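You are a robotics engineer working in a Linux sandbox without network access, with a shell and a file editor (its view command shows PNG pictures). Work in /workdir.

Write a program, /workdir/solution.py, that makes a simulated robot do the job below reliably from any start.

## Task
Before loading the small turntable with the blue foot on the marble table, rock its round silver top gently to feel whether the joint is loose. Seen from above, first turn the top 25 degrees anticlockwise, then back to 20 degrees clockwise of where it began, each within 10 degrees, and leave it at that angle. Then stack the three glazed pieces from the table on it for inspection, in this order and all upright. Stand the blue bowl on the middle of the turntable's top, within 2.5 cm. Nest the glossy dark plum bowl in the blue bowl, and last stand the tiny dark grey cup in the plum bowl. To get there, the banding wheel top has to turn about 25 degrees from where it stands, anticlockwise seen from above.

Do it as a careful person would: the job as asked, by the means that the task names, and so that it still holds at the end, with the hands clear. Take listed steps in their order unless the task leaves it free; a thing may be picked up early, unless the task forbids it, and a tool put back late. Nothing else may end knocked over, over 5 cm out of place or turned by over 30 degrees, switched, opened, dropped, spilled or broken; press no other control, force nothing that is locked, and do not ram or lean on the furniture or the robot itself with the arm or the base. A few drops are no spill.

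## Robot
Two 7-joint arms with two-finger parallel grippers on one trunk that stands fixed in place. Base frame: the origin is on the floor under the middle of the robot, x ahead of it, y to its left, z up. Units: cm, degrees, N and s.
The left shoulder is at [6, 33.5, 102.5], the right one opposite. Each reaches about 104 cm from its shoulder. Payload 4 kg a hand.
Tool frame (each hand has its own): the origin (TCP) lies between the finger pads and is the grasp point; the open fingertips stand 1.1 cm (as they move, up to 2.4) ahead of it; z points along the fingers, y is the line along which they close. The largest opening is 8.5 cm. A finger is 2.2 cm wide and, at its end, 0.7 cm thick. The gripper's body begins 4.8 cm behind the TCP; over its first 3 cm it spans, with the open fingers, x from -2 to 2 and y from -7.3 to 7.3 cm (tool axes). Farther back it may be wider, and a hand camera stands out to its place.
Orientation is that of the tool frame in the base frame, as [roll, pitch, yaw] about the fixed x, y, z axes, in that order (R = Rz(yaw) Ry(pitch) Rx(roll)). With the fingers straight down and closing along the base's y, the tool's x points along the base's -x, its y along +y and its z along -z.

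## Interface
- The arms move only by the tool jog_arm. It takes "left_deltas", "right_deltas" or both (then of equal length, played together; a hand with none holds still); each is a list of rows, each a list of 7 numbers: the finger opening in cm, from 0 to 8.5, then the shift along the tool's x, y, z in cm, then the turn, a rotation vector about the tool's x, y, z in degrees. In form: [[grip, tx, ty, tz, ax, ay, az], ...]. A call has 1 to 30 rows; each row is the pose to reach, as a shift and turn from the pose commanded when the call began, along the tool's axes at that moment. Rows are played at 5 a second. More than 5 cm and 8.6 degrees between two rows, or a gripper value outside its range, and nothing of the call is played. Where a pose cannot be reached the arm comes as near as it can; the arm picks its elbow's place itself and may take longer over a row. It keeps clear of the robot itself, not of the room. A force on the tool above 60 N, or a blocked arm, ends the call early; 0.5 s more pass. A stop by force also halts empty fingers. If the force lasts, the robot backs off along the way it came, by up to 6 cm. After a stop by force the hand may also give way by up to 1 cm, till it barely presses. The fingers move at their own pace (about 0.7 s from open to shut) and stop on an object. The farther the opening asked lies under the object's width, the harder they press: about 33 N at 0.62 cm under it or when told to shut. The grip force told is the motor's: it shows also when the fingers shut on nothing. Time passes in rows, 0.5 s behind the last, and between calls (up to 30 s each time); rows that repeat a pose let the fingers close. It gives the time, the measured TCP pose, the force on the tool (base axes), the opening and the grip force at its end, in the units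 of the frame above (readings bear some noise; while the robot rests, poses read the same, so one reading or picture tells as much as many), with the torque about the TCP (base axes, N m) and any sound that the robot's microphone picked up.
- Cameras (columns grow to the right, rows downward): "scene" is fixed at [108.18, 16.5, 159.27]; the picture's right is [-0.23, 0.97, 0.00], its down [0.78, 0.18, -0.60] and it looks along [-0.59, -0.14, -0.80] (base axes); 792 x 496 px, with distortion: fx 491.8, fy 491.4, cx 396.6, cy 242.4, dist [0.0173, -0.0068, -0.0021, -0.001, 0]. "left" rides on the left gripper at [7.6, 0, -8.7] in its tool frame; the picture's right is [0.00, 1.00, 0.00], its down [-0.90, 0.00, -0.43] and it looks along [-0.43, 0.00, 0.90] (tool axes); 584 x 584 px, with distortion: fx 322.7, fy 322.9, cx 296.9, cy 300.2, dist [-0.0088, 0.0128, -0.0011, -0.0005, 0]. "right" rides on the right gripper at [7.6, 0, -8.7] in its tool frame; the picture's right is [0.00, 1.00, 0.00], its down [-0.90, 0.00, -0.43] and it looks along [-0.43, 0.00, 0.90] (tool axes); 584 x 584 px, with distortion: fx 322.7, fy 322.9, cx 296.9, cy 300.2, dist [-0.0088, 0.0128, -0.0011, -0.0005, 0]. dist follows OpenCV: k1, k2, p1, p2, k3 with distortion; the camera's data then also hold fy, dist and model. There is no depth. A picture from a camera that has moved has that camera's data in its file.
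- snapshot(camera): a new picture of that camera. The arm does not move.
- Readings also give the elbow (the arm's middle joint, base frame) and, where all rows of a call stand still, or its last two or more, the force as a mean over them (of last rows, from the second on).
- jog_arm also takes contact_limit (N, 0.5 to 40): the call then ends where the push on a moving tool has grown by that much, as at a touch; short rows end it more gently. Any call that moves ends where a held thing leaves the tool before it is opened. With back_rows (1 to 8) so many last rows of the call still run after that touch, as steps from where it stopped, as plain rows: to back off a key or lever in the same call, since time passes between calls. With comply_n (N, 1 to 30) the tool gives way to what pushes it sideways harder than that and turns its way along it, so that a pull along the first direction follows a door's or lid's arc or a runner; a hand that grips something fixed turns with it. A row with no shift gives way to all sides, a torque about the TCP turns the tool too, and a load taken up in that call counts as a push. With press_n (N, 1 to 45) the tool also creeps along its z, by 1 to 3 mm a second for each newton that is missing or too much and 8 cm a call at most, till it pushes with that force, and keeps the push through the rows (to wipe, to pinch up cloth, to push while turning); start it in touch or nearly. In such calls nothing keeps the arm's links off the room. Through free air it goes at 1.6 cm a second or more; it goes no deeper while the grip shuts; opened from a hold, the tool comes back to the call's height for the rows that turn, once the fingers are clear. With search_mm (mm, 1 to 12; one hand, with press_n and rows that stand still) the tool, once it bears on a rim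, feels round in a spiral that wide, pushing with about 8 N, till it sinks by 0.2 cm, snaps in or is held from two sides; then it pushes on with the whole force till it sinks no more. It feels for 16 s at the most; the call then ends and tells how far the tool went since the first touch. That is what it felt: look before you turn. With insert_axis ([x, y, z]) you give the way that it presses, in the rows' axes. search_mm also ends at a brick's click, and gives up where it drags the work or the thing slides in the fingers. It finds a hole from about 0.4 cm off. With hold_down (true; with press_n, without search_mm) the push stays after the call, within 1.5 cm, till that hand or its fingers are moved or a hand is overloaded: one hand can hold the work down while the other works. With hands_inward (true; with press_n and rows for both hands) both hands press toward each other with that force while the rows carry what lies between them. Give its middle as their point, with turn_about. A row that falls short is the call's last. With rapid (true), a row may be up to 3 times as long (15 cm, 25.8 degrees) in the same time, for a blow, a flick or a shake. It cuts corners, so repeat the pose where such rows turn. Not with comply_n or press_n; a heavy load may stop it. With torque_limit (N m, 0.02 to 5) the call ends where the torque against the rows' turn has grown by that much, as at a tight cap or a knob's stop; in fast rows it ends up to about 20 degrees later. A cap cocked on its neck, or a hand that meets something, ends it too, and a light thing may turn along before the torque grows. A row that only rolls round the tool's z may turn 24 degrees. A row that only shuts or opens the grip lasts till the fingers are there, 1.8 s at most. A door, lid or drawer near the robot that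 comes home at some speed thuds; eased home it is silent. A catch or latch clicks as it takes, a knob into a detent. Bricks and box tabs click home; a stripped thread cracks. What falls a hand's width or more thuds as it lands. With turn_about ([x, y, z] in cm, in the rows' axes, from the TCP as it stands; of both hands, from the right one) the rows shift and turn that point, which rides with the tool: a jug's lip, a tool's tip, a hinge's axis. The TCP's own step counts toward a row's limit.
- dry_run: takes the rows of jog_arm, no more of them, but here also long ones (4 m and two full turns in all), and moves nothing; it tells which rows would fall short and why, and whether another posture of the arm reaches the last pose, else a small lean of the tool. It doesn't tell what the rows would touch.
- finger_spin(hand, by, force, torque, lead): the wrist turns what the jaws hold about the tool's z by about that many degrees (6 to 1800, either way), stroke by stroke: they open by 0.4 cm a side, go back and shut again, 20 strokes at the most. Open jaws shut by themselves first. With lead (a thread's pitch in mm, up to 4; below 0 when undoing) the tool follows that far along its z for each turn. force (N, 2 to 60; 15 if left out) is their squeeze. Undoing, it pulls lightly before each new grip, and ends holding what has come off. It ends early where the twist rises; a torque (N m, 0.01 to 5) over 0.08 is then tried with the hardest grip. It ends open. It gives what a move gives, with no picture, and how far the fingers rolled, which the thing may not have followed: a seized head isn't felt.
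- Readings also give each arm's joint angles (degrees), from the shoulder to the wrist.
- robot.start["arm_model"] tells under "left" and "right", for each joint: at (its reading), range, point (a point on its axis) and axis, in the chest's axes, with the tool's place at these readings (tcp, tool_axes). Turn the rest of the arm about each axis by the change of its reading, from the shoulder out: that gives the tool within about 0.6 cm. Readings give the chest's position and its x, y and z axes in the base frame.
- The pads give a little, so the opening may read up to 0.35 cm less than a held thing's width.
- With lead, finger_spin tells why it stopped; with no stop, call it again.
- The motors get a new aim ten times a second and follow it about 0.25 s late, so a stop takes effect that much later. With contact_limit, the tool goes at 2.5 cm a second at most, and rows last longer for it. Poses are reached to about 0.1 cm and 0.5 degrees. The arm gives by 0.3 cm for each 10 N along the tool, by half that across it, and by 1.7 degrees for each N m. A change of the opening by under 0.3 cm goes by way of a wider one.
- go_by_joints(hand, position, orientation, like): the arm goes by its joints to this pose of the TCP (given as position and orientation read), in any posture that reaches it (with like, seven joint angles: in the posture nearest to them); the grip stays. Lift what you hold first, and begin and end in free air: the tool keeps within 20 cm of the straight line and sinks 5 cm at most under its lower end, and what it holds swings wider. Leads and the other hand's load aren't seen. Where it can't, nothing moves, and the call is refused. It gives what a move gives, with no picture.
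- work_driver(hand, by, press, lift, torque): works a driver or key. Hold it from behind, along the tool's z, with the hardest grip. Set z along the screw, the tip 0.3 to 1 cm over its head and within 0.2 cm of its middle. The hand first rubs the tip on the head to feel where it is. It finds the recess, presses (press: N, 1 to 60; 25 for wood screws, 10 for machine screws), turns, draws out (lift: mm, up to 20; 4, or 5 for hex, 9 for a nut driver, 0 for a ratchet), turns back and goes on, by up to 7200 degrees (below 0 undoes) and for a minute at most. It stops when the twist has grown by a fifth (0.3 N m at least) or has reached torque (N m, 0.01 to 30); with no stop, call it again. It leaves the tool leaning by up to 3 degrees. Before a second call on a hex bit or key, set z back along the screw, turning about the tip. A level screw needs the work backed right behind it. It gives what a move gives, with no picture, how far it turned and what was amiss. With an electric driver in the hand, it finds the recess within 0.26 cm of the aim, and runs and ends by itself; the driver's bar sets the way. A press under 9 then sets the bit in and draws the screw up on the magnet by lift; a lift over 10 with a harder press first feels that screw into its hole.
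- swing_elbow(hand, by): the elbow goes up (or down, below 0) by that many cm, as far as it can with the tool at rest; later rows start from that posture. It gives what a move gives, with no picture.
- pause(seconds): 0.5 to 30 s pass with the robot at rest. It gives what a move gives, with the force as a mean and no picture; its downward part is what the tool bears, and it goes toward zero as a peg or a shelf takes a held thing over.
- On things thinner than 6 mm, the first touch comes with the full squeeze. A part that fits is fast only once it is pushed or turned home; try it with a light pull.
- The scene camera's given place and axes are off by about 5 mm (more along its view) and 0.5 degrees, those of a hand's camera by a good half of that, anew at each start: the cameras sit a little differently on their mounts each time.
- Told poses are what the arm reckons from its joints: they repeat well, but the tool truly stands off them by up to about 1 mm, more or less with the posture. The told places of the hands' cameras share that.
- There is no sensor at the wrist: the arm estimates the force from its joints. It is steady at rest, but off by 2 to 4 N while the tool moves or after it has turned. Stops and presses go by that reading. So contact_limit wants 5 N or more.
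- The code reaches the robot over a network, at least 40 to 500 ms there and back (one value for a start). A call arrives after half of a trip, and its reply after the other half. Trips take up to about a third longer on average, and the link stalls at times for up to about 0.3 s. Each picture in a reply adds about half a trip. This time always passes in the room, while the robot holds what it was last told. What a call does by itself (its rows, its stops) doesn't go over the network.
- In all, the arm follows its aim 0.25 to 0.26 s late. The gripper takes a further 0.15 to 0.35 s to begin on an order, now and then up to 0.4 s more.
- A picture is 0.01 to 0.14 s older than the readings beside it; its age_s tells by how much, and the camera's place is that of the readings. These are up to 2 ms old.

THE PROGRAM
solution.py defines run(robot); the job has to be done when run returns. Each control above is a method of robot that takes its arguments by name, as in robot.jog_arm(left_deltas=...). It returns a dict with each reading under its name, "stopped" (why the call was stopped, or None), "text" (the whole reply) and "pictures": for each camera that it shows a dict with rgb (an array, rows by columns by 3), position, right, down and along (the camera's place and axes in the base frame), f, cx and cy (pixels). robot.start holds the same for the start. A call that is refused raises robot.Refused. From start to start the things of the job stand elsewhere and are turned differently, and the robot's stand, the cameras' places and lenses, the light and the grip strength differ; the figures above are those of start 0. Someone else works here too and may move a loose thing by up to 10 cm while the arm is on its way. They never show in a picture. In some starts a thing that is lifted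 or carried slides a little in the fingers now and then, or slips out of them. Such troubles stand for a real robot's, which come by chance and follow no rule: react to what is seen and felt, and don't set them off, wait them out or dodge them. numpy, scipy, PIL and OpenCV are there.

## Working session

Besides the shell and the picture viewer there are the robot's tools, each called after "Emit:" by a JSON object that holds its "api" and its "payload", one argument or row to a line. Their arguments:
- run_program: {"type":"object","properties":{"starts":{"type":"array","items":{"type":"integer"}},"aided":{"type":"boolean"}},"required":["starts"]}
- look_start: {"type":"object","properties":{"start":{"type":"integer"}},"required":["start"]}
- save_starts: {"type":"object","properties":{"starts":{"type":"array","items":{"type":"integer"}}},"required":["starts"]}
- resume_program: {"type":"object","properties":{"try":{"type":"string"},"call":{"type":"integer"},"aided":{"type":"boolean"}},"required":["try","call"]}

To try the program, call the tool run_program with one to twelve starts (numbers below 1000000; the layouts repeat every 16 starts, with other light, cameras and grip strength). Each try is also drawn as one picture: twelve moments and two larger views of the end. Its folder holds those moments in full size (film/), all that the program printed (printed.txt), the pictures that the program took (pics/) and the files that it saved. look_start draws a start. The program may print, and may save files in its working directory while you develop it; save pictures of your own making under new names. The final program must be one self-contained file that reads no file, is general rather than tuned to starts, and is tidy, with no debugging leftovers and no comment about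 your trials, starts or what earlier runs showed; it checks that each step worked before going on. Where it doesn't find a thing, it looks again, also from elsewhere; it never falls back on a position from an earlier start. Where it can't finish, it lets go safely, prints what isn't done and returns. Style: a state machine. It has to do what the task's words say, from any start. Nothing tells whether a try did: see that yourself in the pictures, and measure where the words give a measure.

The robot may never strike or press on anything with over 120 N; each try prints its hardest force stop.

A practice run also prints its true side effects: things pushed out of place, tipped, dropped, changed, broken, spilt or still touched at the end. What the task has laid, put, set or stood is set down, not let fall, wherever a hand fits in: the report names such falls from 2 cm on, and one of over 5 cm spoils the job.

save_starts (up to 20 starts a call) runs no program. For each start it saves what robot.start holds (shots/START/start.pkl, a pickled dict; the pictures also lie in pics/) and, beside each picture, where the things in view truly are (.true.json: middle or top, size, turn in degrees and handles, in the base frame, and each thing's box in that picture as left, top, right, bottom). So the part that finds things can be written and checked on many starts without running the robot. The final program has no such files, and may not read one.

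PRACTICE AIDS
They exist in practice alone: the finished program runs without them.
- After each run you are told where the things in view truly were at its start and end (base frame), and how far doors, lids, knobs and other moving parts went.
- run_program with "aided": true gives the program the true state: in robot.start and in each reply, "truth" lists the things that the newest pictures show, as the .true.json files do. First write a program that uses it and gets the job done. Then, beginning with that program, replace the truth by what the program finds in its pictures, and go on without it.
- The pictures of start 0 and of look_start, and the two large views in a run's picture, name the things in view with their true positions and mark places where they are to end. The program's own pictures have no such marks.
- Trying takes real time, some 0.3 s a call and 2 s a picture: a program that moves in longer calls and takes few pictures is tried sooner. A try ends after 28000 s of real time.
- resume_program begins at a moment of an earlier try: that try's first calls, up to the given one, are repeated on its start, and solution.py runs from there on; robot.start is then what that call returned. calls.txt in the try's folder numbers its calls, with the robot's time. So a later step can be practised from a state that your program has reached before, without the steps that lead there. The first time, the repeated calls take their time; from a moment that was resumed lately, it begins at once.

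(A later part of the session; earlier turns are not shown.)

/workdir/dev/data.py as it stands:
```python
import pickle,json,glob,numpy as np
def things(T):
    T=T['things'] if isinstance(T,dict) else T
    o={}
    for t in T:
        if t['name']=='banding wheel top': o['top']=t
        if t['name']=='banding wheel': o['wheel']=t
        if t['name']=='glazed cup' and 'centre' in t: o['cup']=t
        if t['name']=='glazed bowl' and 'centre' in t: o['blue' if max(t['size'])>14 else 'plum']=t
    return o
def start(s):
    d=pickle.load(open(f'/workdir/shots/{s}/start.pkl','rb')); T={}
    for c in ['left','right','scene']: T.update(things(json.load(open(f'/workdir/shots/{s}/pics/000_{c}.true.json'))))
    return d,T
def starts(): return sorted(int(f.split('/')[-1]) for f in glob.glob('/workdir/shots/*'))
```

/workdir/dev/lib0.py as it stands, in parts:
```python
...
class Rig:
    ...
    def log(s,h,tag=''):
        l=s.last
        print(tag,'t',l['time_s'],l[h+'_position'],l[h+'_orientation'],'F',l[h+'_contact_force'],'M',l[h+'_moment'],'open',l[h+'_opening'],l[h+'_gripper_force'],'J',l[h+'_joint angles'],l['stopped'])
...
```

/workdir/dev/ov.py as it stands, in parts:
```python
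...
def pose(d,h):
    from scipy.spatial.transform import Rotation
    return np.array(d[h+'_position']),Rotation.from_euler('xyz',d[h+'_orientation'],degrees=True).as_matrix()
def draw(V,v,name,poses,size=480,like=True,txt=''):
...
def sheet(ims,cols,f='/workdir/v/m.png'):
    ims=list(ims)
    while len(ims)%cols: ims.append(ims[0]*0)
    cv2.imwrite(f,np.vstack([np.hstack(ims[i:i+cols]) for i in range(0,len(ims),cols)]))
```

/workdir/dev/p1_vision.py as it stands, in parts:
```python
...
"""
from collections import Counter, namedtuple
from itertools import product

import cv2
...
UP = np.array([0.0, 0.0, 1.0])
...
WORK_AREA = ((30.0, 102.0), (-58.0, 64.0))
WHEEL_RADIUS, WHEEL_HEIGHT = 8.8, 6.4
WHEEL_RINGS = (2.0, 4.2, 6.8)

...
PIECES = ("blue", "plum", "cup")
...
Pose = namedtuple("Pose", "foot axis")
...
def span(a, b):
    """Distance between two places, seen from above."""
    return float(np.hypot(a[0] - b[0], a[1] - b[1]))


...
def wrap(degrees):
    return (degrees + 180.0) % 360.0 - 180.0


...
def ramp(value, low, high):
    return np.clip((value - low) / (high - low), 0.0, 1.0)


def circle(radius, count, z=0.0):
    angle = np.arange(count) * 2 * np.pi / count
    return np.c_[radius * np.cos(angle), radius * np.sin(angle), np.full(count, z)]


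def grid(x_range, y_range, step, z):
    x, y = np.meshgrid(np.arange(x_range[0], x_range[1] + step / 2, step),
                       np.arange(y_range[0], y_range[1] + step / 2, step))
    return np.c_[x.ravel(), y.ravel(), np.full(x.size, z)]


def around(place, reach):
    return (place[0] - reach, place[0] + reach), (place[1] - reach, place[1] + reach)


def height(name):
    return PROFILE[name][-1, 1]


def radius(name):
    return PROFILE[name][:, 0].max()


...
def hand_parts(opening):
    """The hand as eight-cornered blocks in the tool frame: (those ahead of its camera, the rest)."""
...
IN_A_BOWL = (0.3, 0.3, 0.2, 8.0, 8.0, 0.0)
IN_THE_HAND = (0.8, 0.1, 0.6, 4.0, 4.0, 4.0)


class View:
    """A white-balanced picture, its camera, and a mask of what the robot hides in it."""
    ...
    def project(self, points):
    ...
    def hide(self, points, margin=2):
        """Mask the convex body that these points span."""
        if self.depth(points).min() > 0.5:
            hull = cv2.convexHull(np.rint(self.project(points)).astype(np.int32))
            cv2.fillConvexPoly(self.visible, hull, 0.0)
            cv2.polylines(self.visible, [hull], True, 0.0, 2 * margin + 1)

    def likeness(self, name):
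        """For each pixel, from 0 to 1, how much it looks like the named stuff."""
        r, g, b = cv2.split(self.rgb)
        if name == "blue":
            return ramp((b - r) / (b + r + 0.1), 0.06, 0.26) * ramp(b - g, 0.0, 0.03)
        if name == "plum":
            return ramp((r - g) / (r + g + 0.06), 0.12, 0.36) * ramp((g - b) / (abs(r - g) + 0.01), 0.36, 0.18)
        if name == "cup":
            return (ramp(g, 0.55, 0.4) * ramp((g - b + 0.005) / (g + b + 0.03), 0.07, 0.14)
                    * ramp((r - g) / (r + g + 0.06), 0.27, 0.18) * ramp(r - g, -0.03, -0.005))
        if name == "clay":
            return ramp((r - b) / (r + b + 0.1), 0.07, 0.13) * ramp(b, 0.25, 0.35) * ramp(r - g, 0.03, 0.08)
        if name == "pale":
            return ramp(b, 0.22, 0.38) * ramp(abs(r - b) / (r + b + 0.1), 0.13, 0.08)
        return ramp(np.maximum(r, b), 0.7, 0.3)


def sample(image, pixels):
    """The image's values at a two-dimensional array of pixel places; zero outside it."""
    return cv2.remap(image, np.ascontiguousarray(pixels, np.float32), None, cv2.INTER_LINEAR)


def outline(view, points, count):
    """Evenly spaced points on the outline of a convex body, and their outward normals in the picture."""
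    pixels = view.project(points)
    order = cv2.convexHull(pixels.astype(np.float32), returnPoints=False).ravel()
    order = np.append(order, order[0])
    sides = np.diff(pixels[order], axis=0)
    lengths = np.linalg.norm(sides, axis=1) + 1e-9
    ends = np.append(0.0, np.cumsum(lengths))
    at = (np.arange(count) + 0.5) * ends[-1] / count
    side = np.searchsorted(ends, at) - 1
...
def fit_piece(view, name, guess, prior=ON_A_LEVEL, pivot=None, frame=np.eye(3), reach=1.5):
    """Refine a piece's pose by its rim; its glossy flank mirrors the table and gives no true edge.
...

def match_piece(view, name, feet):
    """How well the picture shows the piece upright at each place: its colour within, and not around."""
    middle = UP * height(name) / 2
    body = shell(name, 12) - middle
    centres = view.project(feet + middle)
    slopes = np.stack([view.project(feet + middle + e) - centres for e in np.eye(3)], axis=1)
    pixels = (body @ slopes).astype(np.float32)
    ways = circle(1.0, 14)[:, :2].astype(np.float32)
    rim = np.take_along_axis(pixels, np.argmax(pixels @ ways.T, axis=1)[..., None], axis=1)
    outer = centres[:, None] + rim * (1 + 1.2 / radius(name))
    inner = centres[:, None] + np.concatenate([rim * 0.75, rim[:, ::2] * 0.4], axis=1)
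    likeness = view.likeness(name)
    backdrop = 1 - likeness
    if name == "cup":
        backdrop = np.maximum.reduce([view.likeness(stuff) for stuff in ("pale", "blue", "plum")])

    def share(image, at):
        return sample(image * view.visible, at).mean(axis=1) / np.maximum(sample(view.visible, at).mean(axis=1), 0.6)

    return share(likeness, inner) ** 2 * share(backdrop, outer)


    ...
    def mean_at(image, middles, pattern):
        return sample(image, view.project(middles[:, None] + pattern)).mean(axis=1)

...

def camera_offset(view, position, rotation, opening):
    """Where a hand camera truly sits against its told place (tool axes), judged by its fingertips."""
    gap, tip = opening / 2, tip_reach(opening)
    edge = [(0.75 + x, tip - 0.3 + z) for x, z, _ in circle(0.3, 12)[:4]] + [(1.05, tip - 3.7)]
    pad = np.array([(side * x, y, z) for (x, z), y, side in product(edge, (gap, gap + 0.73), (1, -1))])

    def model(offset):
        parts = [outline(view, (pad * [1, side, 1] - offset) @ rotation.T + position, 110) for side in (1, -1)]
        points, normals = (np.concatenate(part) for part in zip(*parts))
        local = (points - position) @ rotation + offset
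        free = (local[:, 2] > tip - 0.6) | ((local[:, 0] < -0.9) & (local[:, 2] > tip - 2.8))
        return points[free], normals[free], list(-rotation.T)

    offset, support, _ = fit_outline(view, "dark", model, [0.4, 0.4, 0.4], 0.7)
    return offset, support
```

View /workdir/v/m.png

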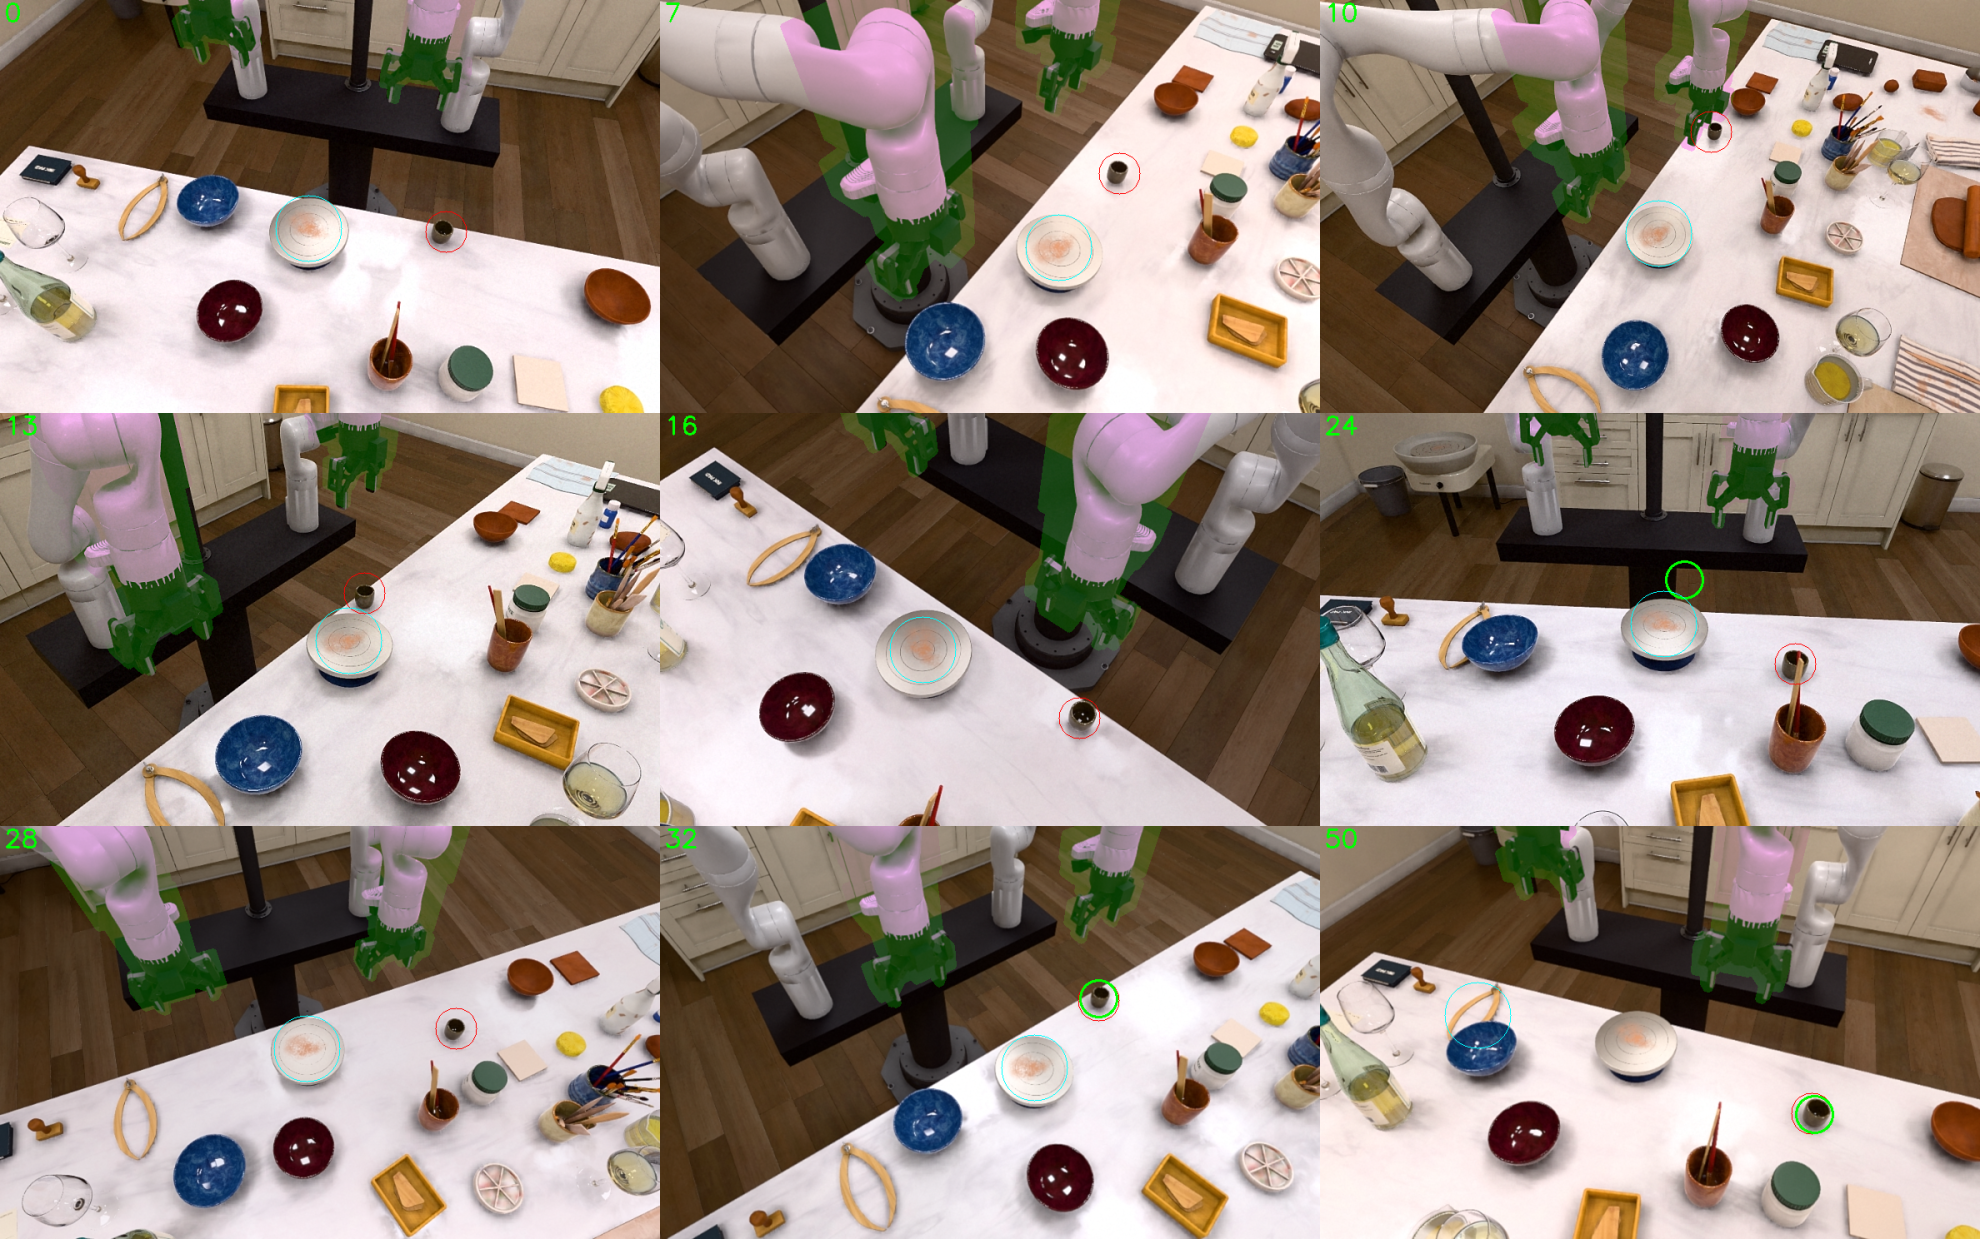

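```bash
cd /workdir && cat > dev/t9.py <<'EOF'
from ov import *
from data import *
from p1_vision import *
import p1_vision as V
np.set_printoptions(precision=3,suppress=True,linewidth=200)
ims=[]
for s in map(int,sys.argv[1:]):
    d,T=start(s); v=View(d['pictures']['scene']); c=np.array(T['cup']['centre'])
    feet=grid(*around(c,3),.35,76.); sc=match_piece(v,'cup',feet); p=Pose(feet[sc.argmax()],UP); f=fit_piece(v,'cup',p,reach=1)
    col=sample(v.rgb,v.project(circle(1.2,20,4.6)+p.foot)[None])[0]; fl=sample(v.rgb,v.project(circle(3,20,76)+[T['top']['centre'][0]-19,c[1],0])[None])[0]
    print(s,sc.max(),f.support,np.median(col,0),np.median(fl,0))
    ims.append(draw(V,v,'cup',[p,f.pose],size=200,txt=str(s)))
sheet(ims,4)
EOF
python dev/t9.py 0 7 10 13 16 24 28 32 29 38 45 49 52 1 2 3
```

```text
0 0.48242658 0.03571428571428571 [0.368 0.289 0.192] [0.369 0.289 0.186]
7 0.43583223 1.0 [0.137 0.083 0.038] [0.403 0.328 0.243]
10 0.46937773 0.7692307692307693 [0.086 0.046 0.007] [0.479 0.39  0.285]
13 0.4963057 0.3137254901960784 [0.234 0.193 0.127] [0.349 0.265 0.147]
16 0.5107309 0.4032258064516129 [0.285 0.193 0.092] [0.311 0.232 0.14 ]
24 0.36461118 0.7407407407407407 [0.236 0.176 0.089] [0.31  0.223 0.118]
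28 0.45913768 1.0 [0.118 0.067 0.011] [0.343 0.264 0.167]
32 0.58761597 0.5272727272727272 [0.107 0.071 0.007] [0.38  0.282 0.17 ]
29 0.44459414 0.32727272727272727 [0.096 0.06  0.008] [0.34  0.258 0.15 ]
38 0.39637154 1.0 [0.68  0.67  0.624] [0.329 0.253 0.173]
45 0.49790844 0.2962962962962963 [0.117 0.072 0.01 ] [0.472 0.354 0.251]
49 0.49991652 1.0 [0.14  0.092 0.021] [0.311 0.235 0.155]
52 0.38435116 0.9833333333333333 [0.125 0.083 0.009] [0.416 0.315 0.212]
1 0.51705396 1.0 [0.116 0.064 0.007] [0.334 0.241 0.142]
2 0.40999168 1.0 [0.113 0.061 0.014] [0.413 0.325 0.23 ]
3 0.9178115 1.0 [0.126 0.082 0.006] [0.456 0.351 0.241]
```

View /workdir/v/m.png

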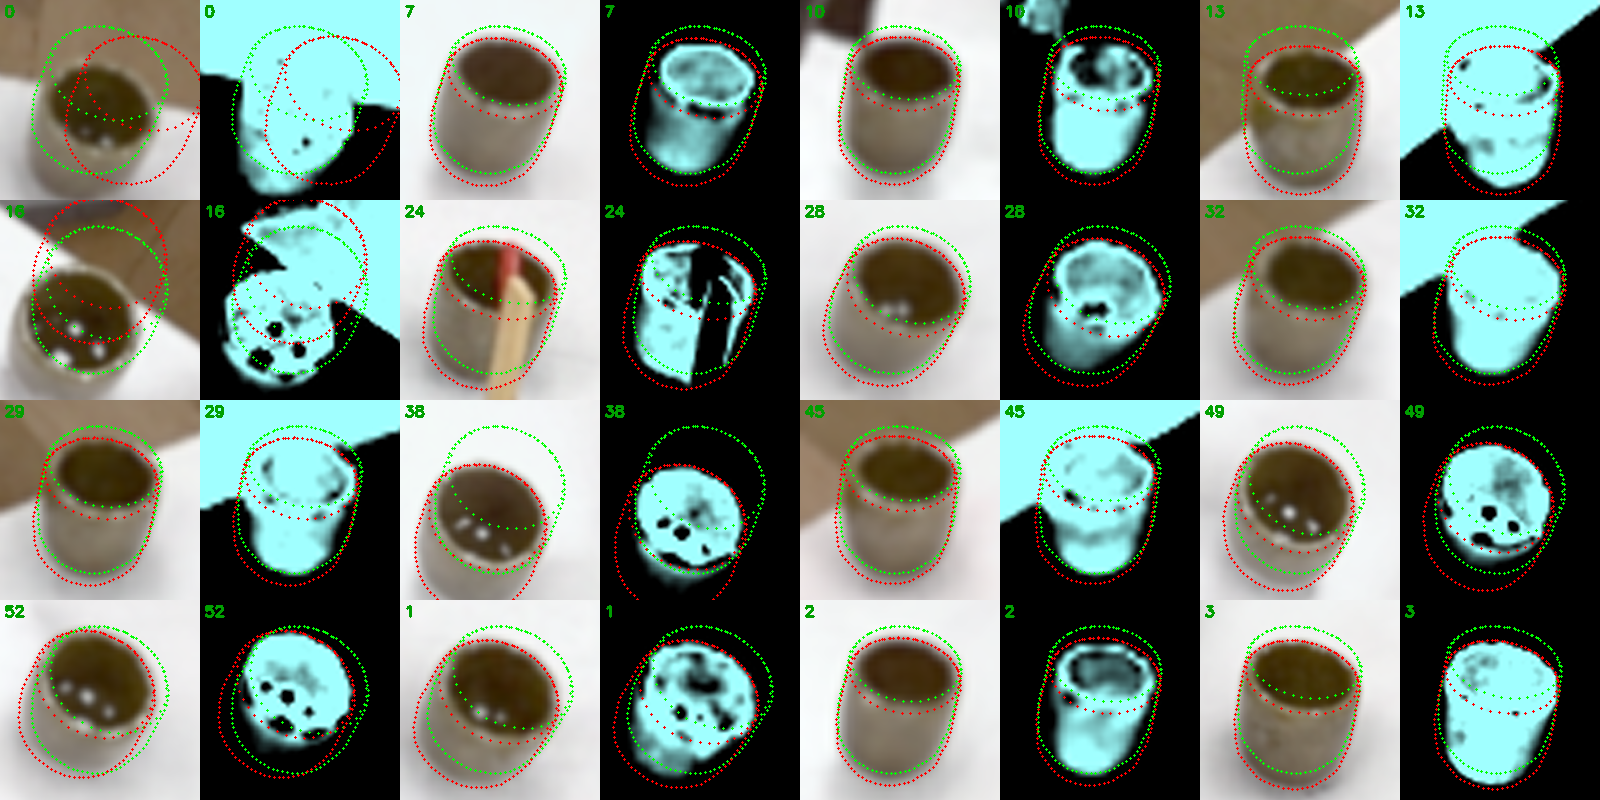

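```bash
cd /workdir && python - <<'EOF'
s=open('dev/p1_vision.py').read()
a=s.index('            return (ramp(g, 0.55, 0.4)'); b=s.index('        if name == "clay"')
s=s[:a]+'''            return (ramp(g, 0.42, 0.12) * ramp((g - b + 0.005) / (g + b + 0.03), 0.07, 0.14)
                    * ramp((r - g) / (r + g + 0.06), 0.36, 0.26) * ramp(r - g, -0.03, -0.005))
'''+s[b:]
a=s.index('def match_piece'); b=s.index('def camera_offset')
s=s[:a]+'''def mean_at(view, image, places, pattern):
    """For each place, the image's mean over the visible points of a pattern laid around it."""
    pixels = view.project(places[:, None] + pattern)
    seen = sample(view.visible, pixels).mean(axis=1)
    return sample(image * view.visible, pixels).mean(axis=1) / np.maximum(seen, 0.6)


def peaks(places, scores, least, apart):
    """Up to three well separated places of the highest scores, the best first."""
    found = []
    while len(found) < 3 and scores.max(initial=0.0) > least:
        found.append(places[np.argmax(scores)])
        scores = scores * (np.linalg.norm(places - found[-1], axis=1) > apart)
    return found


def spot_piece(view, name, area, z):
    """Places at height z where the piece may stand upright: its colour within the mouth, not around it."""
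    size, top = radius(name), height(name)
    likeness = view.likeness(name)
    feet = grid(*area, 0.6 if name == "cup" else 1.0, z)
    feet = feet[mean_at(view, likeness, feet, circle(0.5 * size, 5, top)) > 0.3]
    if not len(feet):
        return []
    within = mean_at(view, likeness, feet, np.vstack([circle(0.7 * size, 14, top), circle(0.35 * size, 7, top)]))
    scores = within - mean_at(view, likeness, feet, circle(size + 0.8, 20, top))
    if name == "cup":
        ground = np.maximum.reduce([view.likeness(stuff) for stuff in ("pale", "blue", "plum")])
        scores *= ramp(mean_at(view, ground, feet, circle(size + 1.8, 16)), 0.2, 0.5)
    return peaks(feet, scores, 0.4, size)


def find_piece(view, name, area, z):
    """The pose of the piece standing upright at height z within the area, or None."""
    for foot in spot_piece(view, name, area, z):
        fit = fit_piece(view, name, Pose(foot, UP), reach=0.8 if name == "cup" else 2.0)
        if fit.support > 0.6 and fit.seen > 0.4:
            return fit.pose
    return None


def fit_rings(view, guess, reach):
    """The middle of the rings turned into the wheel's top, within reach of a guess, or None."""
    grey = np.log(view.rgb[..., 0] + 0.1)
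    lines = ramp(cv2.morphologyEx(grey, cv2.MORPH_BLACKHAT, np.ones((5, 5), np.uint8)), 0.005, 0.05)
    lines *= cv2.erode(view.rgb.min(axis=2), np.ones((3, 3), np.uint8)) > 0.15
    rings = np.vstack([circle(r, int(12 * r)) for r in WHEEL_RINGS])
    places = grid(*around(guess, reach), 0.12, guess[2])
    response = mean_at(view, lines, places, rings)
    if response.max() - np.median(response) < 0.12:
        return None
    places = grid(*around(places[np.argmax(response)], 0.2), 0.025, guess[2])
    return places[np.argmax(mean_at(view, cv2.GaussianBlur(lines, (0, 0), 1.0), places, rings))]


def spot_wheel(view, area, z):
    """Places at height z where the wheel's top may be: a smear of clay amid a pale disc."""
    places = grid(*area, 1.0, z)
    smear = mean_at(view, view.likeness("clay"), places, np.vstack([circle(0.7, 5), circle(1.8, 9)]))
    disc = mean_at(view, view.likeness("pale"), places, circle(7.2, 20))
    return peaks(places, smear * disc ** 2, 0.1, WHEEL_RADIUS)


def find_wheel(view, area, z):
    """The middle of the bare wheel's top within the area, or None."""
    for place in spot_wheel(view, area, z):
        middle = fit_rings(view, place, 3.0)
        if middle is not None:
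            return middle
    return None


'''+s[b:]
s=s.replace('WHEEL_RINGS = (2.0, 4.2, 6.8)','WHEEL_RINGS = (4.2, 6.8)')
open('dev/p1_vision.py','w').write(s)
EOF
cat > dev/t7.py <<'EOF'
from ov import *
from data import *
from p1_vision import *
import p1_vision as V, time
np.set_printoptions(precision=1,suppress=True,linewidth=200)
P=V.peaks; last=[]
def pk(pl,sc,l,a):
    f=P(pl,sc,l,a); last[:]=[round(float(sc[np.argmin(np.linalg.norm(pl-x,axis=1))]),2) for x in f]; return f
V.peaks=pk; S={}
for s in starts():
  for cam in ('scene','left','right'):
    d,T=start(s); v=View(d['pictures'][cam])
    for h in('left','right'):
        p,R=pose(d,h); f,b=hand_parts(8.5)
        for part in (f if h==cam else f+b): v.hide(part@R.T+p)
    for n in ('top',)+PIECES:
        L=spot_wheel(v,WORK_AREA,82.4) if n=='top' else spot_piece(v,n,WORK_AREA,76.); c=np.array(T[n]['centre']); sc=list(last)
        ok=[span(x,c)<4.5 for x in L]
        vis=sample(v.visible,v.project(c+circle(6 if n!='cup' else 3,12,1))[None]).mean()
        if ok and ok[0]: S.setdefault((cam=='scene',n),[]).append(sc[0])
        if cam=='scene':
            if ok!=[True] and not(n=='top' and ok[:1]==[True] and sc[1]<.7*sc[0]): print(s,n,[(x-c)[:2] for x in L],sc)
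        else:
            x=find_wheel(v,WORK_AREA,82.4) if n=='top' else find_piece(v,n,WORK_AREA,76.)
            if x is not None and n!='top': x=x.foot
            if (x is None and vis>.9) or (x is not None and span(x,c)>1.3): print(s,cam,n,'vis',round(vis,2),None if x is None else x-c,sc)
for k,x in S.items(): print(k,len(x),sorted(x)[:5],np.median(x))
EOF
python dev/t7.py
```

```text
0 cup [array([ 0.5, -1.4]), array([ -3.7, -27.8])] [0.68, 0.44]
2 cup [array([ 0.1, -0.6]), array([-17.3, -77.4])] [0.87, 0.42]
4 cup [array([-0.1,  0.1]), array([ -7.9, -27.5])] [0.94, 0.42]
5 cup [array([ 0.1, -0.5]), array([-17.3, -26.9])] [0.87, 0.45]
6 cup [array([ 1.3, -0.3]), array([ 5.5, -3.3])] [0.82, 0.43]
7 cup [array([-0.8, -0.4]), array([-12.8, -68.2])] [0.88, 0.52]
8 top [array([ 0., -2.]), array([37.,  9.]), array([ 32., -38.])] [0.95, 0.83, 0.49]
9 top [array([-1., -2.]), array([38.,  9.]), array([  0., -41.])] [0.96, 0.72, 0.45]
9 cup [array([-0.4, -0.7]), array([-28. ,   6.5])] [0.87, 0.55]
10 cup [array([0.6, 0.4]), array([ -8.4, -83. ])] [0.76, 0.4]
11 cup [array([-0.4,  0.2]), array([-25. ,   0.2])] [0.87, 0.43]
11 right plum vis 0.94 None [0.97]
12 cup [array([0.2, 0.1]), array([-15.4, -29.9])] [0.91, 0.47]
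12 right plum vis 0.58 [-0.9 -1.  -2.8] [0.91]
13 top [array([ 0., -1.]), array([44., 20.]), array([38., 37.])] [0.92, 0.66, 0.53]
13 cup [array([ -1.2, -42.5]), array([ 1.2, -2.3])] [0.61, 0.52]
14 cup [array([ 0.1, -0.1]), array([-16.1,  15.5])] [0.9, 0.5]
15 top [array([0., 0.]), array([39.,  9.]), array([  9., -39.])] [0.96, 0.71, 0.4]
15 cup [array([0.7, 0.3]), array([-10.1, -30.9])] [0.94, 0.47]
16 cup [array([-0.1,  0.4]), array([ -4.3, -25.4])] [0.64, 0.47]
17 cup [array([0.3, 0.7]), array([-21.3, -30.5])] [0.85, 0.41]
18 cup [array([ 0.7, -1.2]), array([-14.3, -34.2])] [0.84, 0.42]
20 cup [array([ 2.3, -1.1]), array([ -6.7, -36.5]), array([39.5, 10.3])] [0.91, 0.47, 0.47]
21 cup [array([-0.5,  0.7]), array([-20.9,  -4.7]), array([-20.9, -11.9])] [0.86, 0.56, 0.52]
22 cup [array([0.1, 0.3]), array([-11.3, -29.1])] [0.8, 0.43]
23 cup [array([-0.8,  0.2]), array([-12.2, -31. ]), array([-14.6, -31. ])] [0.94, 0.55, 0.44]
24 top [array([ 0., -1.]), array([39.,  8.]), array([12., 25.])] [0.9, 0.63, 0.38]
24 right plum vis 0.92 None [0.95]
25 cup [array([ 0.2, -1.3]), array([-28.6, -33.1]), array([-30.4, -31.3])] [0.83, 0.49, 0.47]
26 top [array([ 0., -1.]), array([44., 20.]), array([ -2., -43.])] [0.9, 0.63, 0.5]
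26 cup [array([ 0.6, -1.4]), array([ -9. , -84.2]), array([ -9. , -98.6])] [0.73, 0.53, 0.42]
27 cup [array([-0.4, -1. ]), array([-24.4,   0.8])] [0.85, 0.42]
27 right plum vis 0.88 [-1.4 -0.3 -2.8] [0.99]
27 right cup vis 1.0 [-1.  -1.1 -2.3] [0.9, 0.42]
28 top [array([ 0., -1.]), array([38.,  7.]), array([39., 45.])] [0.77, 0.55, 0.5]
28 cup [array([ 0.2, -1.1]), array([-19.6, -44.9]), array([-22. , -44.3])] [0.88, 0.66, 0.42]
29 blue [array([ 0.2, -0.3]), array([29.2, 86.7])] [1.0, 0.5]
29 cup [array([ 0.6, -1.1]), array([ -1.8, -32.9])] [0.64, 0.57]
30 cup [array([-0.5, -0.7]), array([-16.1, -30.1])] [0.9, 0.46]
30 right top vis 0.67 [ -4.5 -38.8   0.7] [0.4, 0.25, 0.19]
31 top [array([ 0., -1.]), array([38.,  9.]), array([  0., -41.])] [0.91, 0.65, 0.47]
31 cup [array([0.1, 0.3]), array([-11.9, -30.3])] [0.83, 0.44]
32 blue [array([-0.8,  1. ]), array([37.2, 83. ])] [0.98, 0.47]
32 cup [array([-0.1,  0.4]), array([ -4.3, -60.2])] [0.67, 0.43]
32 right top vis 0.73 [ -4.4 -39.    0.7] [0.48, 0.36]
33 cup [array([-0.3, -0.5]), array([-23.7,  -7.1])] [0.88, 0.57]
34 top [array([0., 0.]), array([45., 21.]), array([39.,  5.])] [0.87, 0.71, 0.51]
34 cup [array([0.7, 0. ]), array([-15.5, -59.4])] [0.87, 0.49]
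35 top [array([-1., -2.]), array([ 45., -17.]), array([42., 17.])] [0.86, 0.8, 0.56]
35 cup [array([-0.6, -1. ]), array([-30.6, -49.6]), array([9. , 8.6])] [0.83, 0.42, 0.42]
37 cup [array([ 0.7, -0.5]), array([-17.9, -64.7]), array([ 2.5, -6.5])] [0.78, 0.5, 0.43]
38 top [array([-1., -3.]), array([38.,  9.]), array([ 32., -40.])] [0.97, 0.73, 0.54]
38 cup [array([ 0.7, -0.9]), array([-13.1, -14.1]), array([-15.5, -14.7])] [0.88, 0.54, 0.42]
39 blue [array([-1.2,  0. ]), array([39.8, 87. ])] [1.0, 0.44]
39 cup [array([-1.4,  0.2]), array([-15.2, -49.6])] [0.92, 0.61]
40 cup [array([-0.6, -0.7]), array([-19.2, -18.1]), array([-19.2,   7.7])] [0.78, 0.47, 0.42]
41 top [array([-1., -1.]), array([ 31., -38.]), array([  0., -35.])] [0.94, 0.71, 0.45]
41 right blue vis 1.0 None [0.94]
42 top [array([ 0., -2.]), array([38.,  9.]), array([ 32., -38.])] [0.98, 0.84, 0.66]
42 cup [array([ 0.6, -0.8]), array([ -6. , -38.6]), array([ -6. , -27.8])] [0.92, 0.52, 0.41]
43 cup [array([ 0.2, -1.6]), array([-23.8,   2.6]), array([-25.,   8.])] [0.84, 0.52, 0.46]
44 plum [array([0.4, 0.7]), array([-33.6,  22.7])] [0.94, 0.43]
45 top [array([ 0., -2.]), array([45., 19.]), array([39., 38.])] [0.95, 0.72, 0.69]
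45 blue [array([ 1.2, -0.3]), array([30.2, 87.7])] [1.0, 0.43]
45 cup [array([ 1.2, -1.1]), array([ -1.2, -38.3])] [0.62, 0.53]
46 cup [array([-0.5, -1.3]), array([-16.1, -43.9])] [0.87, 0.57]
47 cup [array([1.9, 1.5]), array([ -8.9, -12.9])] [0.92, 0.41]
48 cup [array([-0.1,  0.4]), array([-3.7, -5. ]), array([-6.7, -6.2])] [0.96, 0.6, 0.48]
49 cup [array([ 0.9, -0.5]), array([-21.9, -27.5]), array([-22.5, -18.5])] [0.87, 0.44, 0.43]
50 top [array([-1.,  0.]), array([37., 10.]), array([ 30., -40.])] [0.95, 0.76, 0.52]
52 cup [array([ 0.5, -0.5]), array([ -9.7, -24.5]), array([-12.1, -25.1])] [0.93, 0.6, 0.45]
53 top [array([-1., -1.]), array([44., 20.]), array([38.,  4.])] [0.91, 0.71, 0.49]
53 cup [array([-0.5, -1.1]), array([ 1.9, -5.3]), array([-17.9, -55.1])] [0.74, 0.44, 0.43]
54 top [array([-1.,  0.]), array([37., 37.]), array([44., 20.])] [0.72, 0.72, 0.69]
54 cup [array([-0.5,  0.3]), array([-13.7, -60.3])] [0.85, 0.43]
55 cup [array([ 0.4, -0.4]), array([-11.6, -26.8]), array([-12.2, -21.4])] [0.83, 0.6, 0.55]
56 cup [array([ 0. , -0.1]), array([-19.8,  -4.9]), array([-19.8,  -1.3])] [0.89, 0.58, 0.57]
57 cup [array([ 0.2, -0.1]), array([-28.6, -16.3])] [0.78, 0.56]
58 cup [array([ 0.6, -1.4]), array([ -7.2, -57.8]), array([ -7.2, -51.8])] [0.79, 0.55, 0.44]
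59 cup [array([ 0.2, -0.4]), array([-25.6, -30.4])] [0.9, 0.48]
(True, 'top') 60 [0.72, 0.77, 0.83, 0.84, 0.85] 0.91
(True, 'blue') 60 [0.76, 0.79, 0.79, 0.8, 0.81] 0.915
(True, 'plum') 60 [0.89, 0.9, 0.91, 0.91, 0.91] 0.94
(True, 'cup') 59 [0.48, 0.62, 0.64, 0.64, 0.67] 0.87
(False, 'top') 116 [0.49, 0.55, 0.59, 0.6, 0.65] 0.84
(False, 'cup') 65 [0.45, 0.52, 0.54, 0.58, 0.59] 0.87
(False, 'blue') 68 [0.65, 0.69, 0.74, 0.8, 0.81] 0.95
(False, 'plum') 69 [0.51, 0.51, 0.57, 0.58, 0.63] 0.94
```

```bash
cd /workdir && python - <<'EOF'
s=open('dev/p1_vision.py').read()
s=s.replace('from collections import Counter, namedtuple\n','from collections import Counter, namedtuple\nfrom enum import Enum, auto\n')
s=s.replace('''            return ramp((r - b) / (r + b + 0.1), 0.07, 0.13) * ramp(b, 0.25, 0.35) * ramp(r - g, 0.03, 0.08)
''','''            return (ramp((r - b) / (r + b + 0.1), 0.07, 0.13) * ramp(b, 0.25, 0.35)
                    * ramp((r - g) / (abs(r - b) + 0.01), 0.42, 0.52))
''')
s=s.replace('''        return ramp(np.maximum(r, b), 0.7, 0.3)

''','''        return ramp(np.maximum(r, b), 0.7, 0.3)

    def tabletop(self):
        """A mask of the table with all that stands on it: the hull of the largest pale patch."""
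        pale = (self.likeness("pale") * self.visible > 0.5).astype(np.uint8)
        pale = cv2.morphologyEx(pale, cv2.MORPH_OPEN, np.ones((5, 5), np.uint8))
        patches, _ = cv2.findContours(pale, cv2.RETR_EXTERNAL, cv2.CHAIN_APPROX_SIMPLE)
        mask = np.zeros_like(self.visible)
        if patches:
            cv2.fillConvexPoly(mask, cv2.convexHull(max(patches, key=cv2.contourArea)), 1.0)
        return mask

    def at(self, image, points):
        """The image's values where these points appear."""
        return sample(image, self.project(np.atleast_2d(points))[None])[0]

''')
s=s.replace('Up to three well','Up to five well').replace('len(found) < 3','len(found) < 5')
s=s.replace('def camera_offset','''def read_smear(view, middle):
    """The grain of the clay smear and where it is in view, each by radius and by bearing in degrees."""
    size = 161
    pixels = view.project(grid(*around(middle, 8.0), 0.1, middle[2])).reshape(size, size, 2)
    red, _, blue = cv2.split(sample(view.rgb, pixels))
    known = (sample(view.visible, pixels) > 0.99).astype(np.float32)
    warmth = np.log((red + 0.05) / (blue + 0.05)) * known

    def smoothed(width):
        return cv2.GaussianBlur(warmth, (0, 0), width) / (cv2.GaussianBlur(known, (0, 0), width) + 1e-6)

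    polar = np.array([circle(r, 360)[:, :2] for r in SMEAR_RADII]) / 0.1 + size // 2
    known_polar = sample(known, polar) > 0.99
    return sample(smoothed(1.0) - smoothed(7.0), polar) * known_polar, known_polar


def smear_turn(before, now):
    """How far the smear has turned anticlockwise between two readings, or None where that is not clear."""
    def overlap(a, b):
        spectrum = np.conj(np.fft.rfft(a, axis=1)) * np.fft.rfft(b, axis=1)
        return np.fft.irfft(SMEAR_RADII @ spectrum)

    (a, a_known), (b, b_known) = before, now
    match = overlap(a, b) / np.sqrt(np.abs(overlap(a * a, b_known) * overlap(a_known, b * b)) + 1e-3)
    best = int(np.argmax(match))
    rival = match[abs(wrap(np.arange(360) - best)) > 12].max()
    return wrap(best) if match[best] > max(0.3, 1.25 * rival) else None


def camera_offset''')
s=s.replace('IN_THE_HAND = (0.8, 0.1, 0.6, 4.0, 4.0, 4.0)\n','''BOWL_IN_HAND = (0.8, 0.1, 0.6, 4.0, 4.0, 4.0)
CUP_IN_HAND = (0.1, 0.05, 0.8, 0.0, 2.0, 0.0)

SMEAR_RADII = np.arange(1.0, 6.6, 0.1)
''')
open('dev/p1_vision.py','w').write(s)
EOF
cat > dev/t10.py <<'EOF'
from ov import *
from data import *
from p1_vision import *
ref=None; ims=[]
for f in ['01_left_above','02_left_touch','03_left_t25','04_left_t-20','05_left_after']:
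    d=pickle.load(open(f'runs/002_start0/snap{f}.pkl','rb')); p,R=pose(d,'left')
    if ref is None: o,q=camera_offset(View(d['pictures']['left']),p,R,d['left_opening'])
    v=View(d['pictures']['left'],R@o)
    for part in hand_parts(8.5)[0]: v.hide(part@R.T+p)
    w=fit_rings(v,np.array([60,1,82.4]),2); s=read_smear(v,w); ref=ref or s
    print(w,smear_turn(ref,s),things(d['truth'])['top']['now']); ims.append(np.clip(128+s[0]*1200,0,255).astype(np.uint8))
cv2.imwrite('v/m.png',cv2.resize(np.vstack(ims),None,fx=3,fy=3))
EOF
python dev/t10.py; python dev/t7.py | grep top
```

```text
[59.89   1.085 82.4  ] 0.0 90.0
[59.825  1.015 82.4  ] 1.0 90.0
[59.825  1.04  82.4  ] 27.0 115.4
[59.96   1.135 82.4  ] -19.0 70.6
[59.89  1.11 82.4 ] -20.0 69.5
34 top [array([0., 0.]), array([45., 21.]), array([24., 18.]), array([15., 31.]), array([39., 49.])] [0.83, 0.64, 0.19, 0.17, 0.14]
45 top [array([ 0., -2.]), array([45., 19.]), array([16., 31.]), array([39., 36.]), array([25., 16.])] [0.95, 0.72, 0.25, 0.21, 0.19]
53 top [array([-1., -1.]), array([44., 20.]), array([37., 50.]), array([34., 61.]), array([10., 35.])] [0.88, 0.67, 0.33, 0.15, 0.15]
54 top [array([43., 20.]), array([-1.,  0.]), array([14., 37.]), array([38., 36.]), array([ 4., 31.])] [0.63, 0.61, 0.42, 0.42, 0.29]
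(True, 'top') 59 [0.77, 0.82, 0.82, 0.83, 0.83] 0.88
(False, 'top') 119 [0.2, 0.34, 0.43, 0.46, 0.52] 0.83
```

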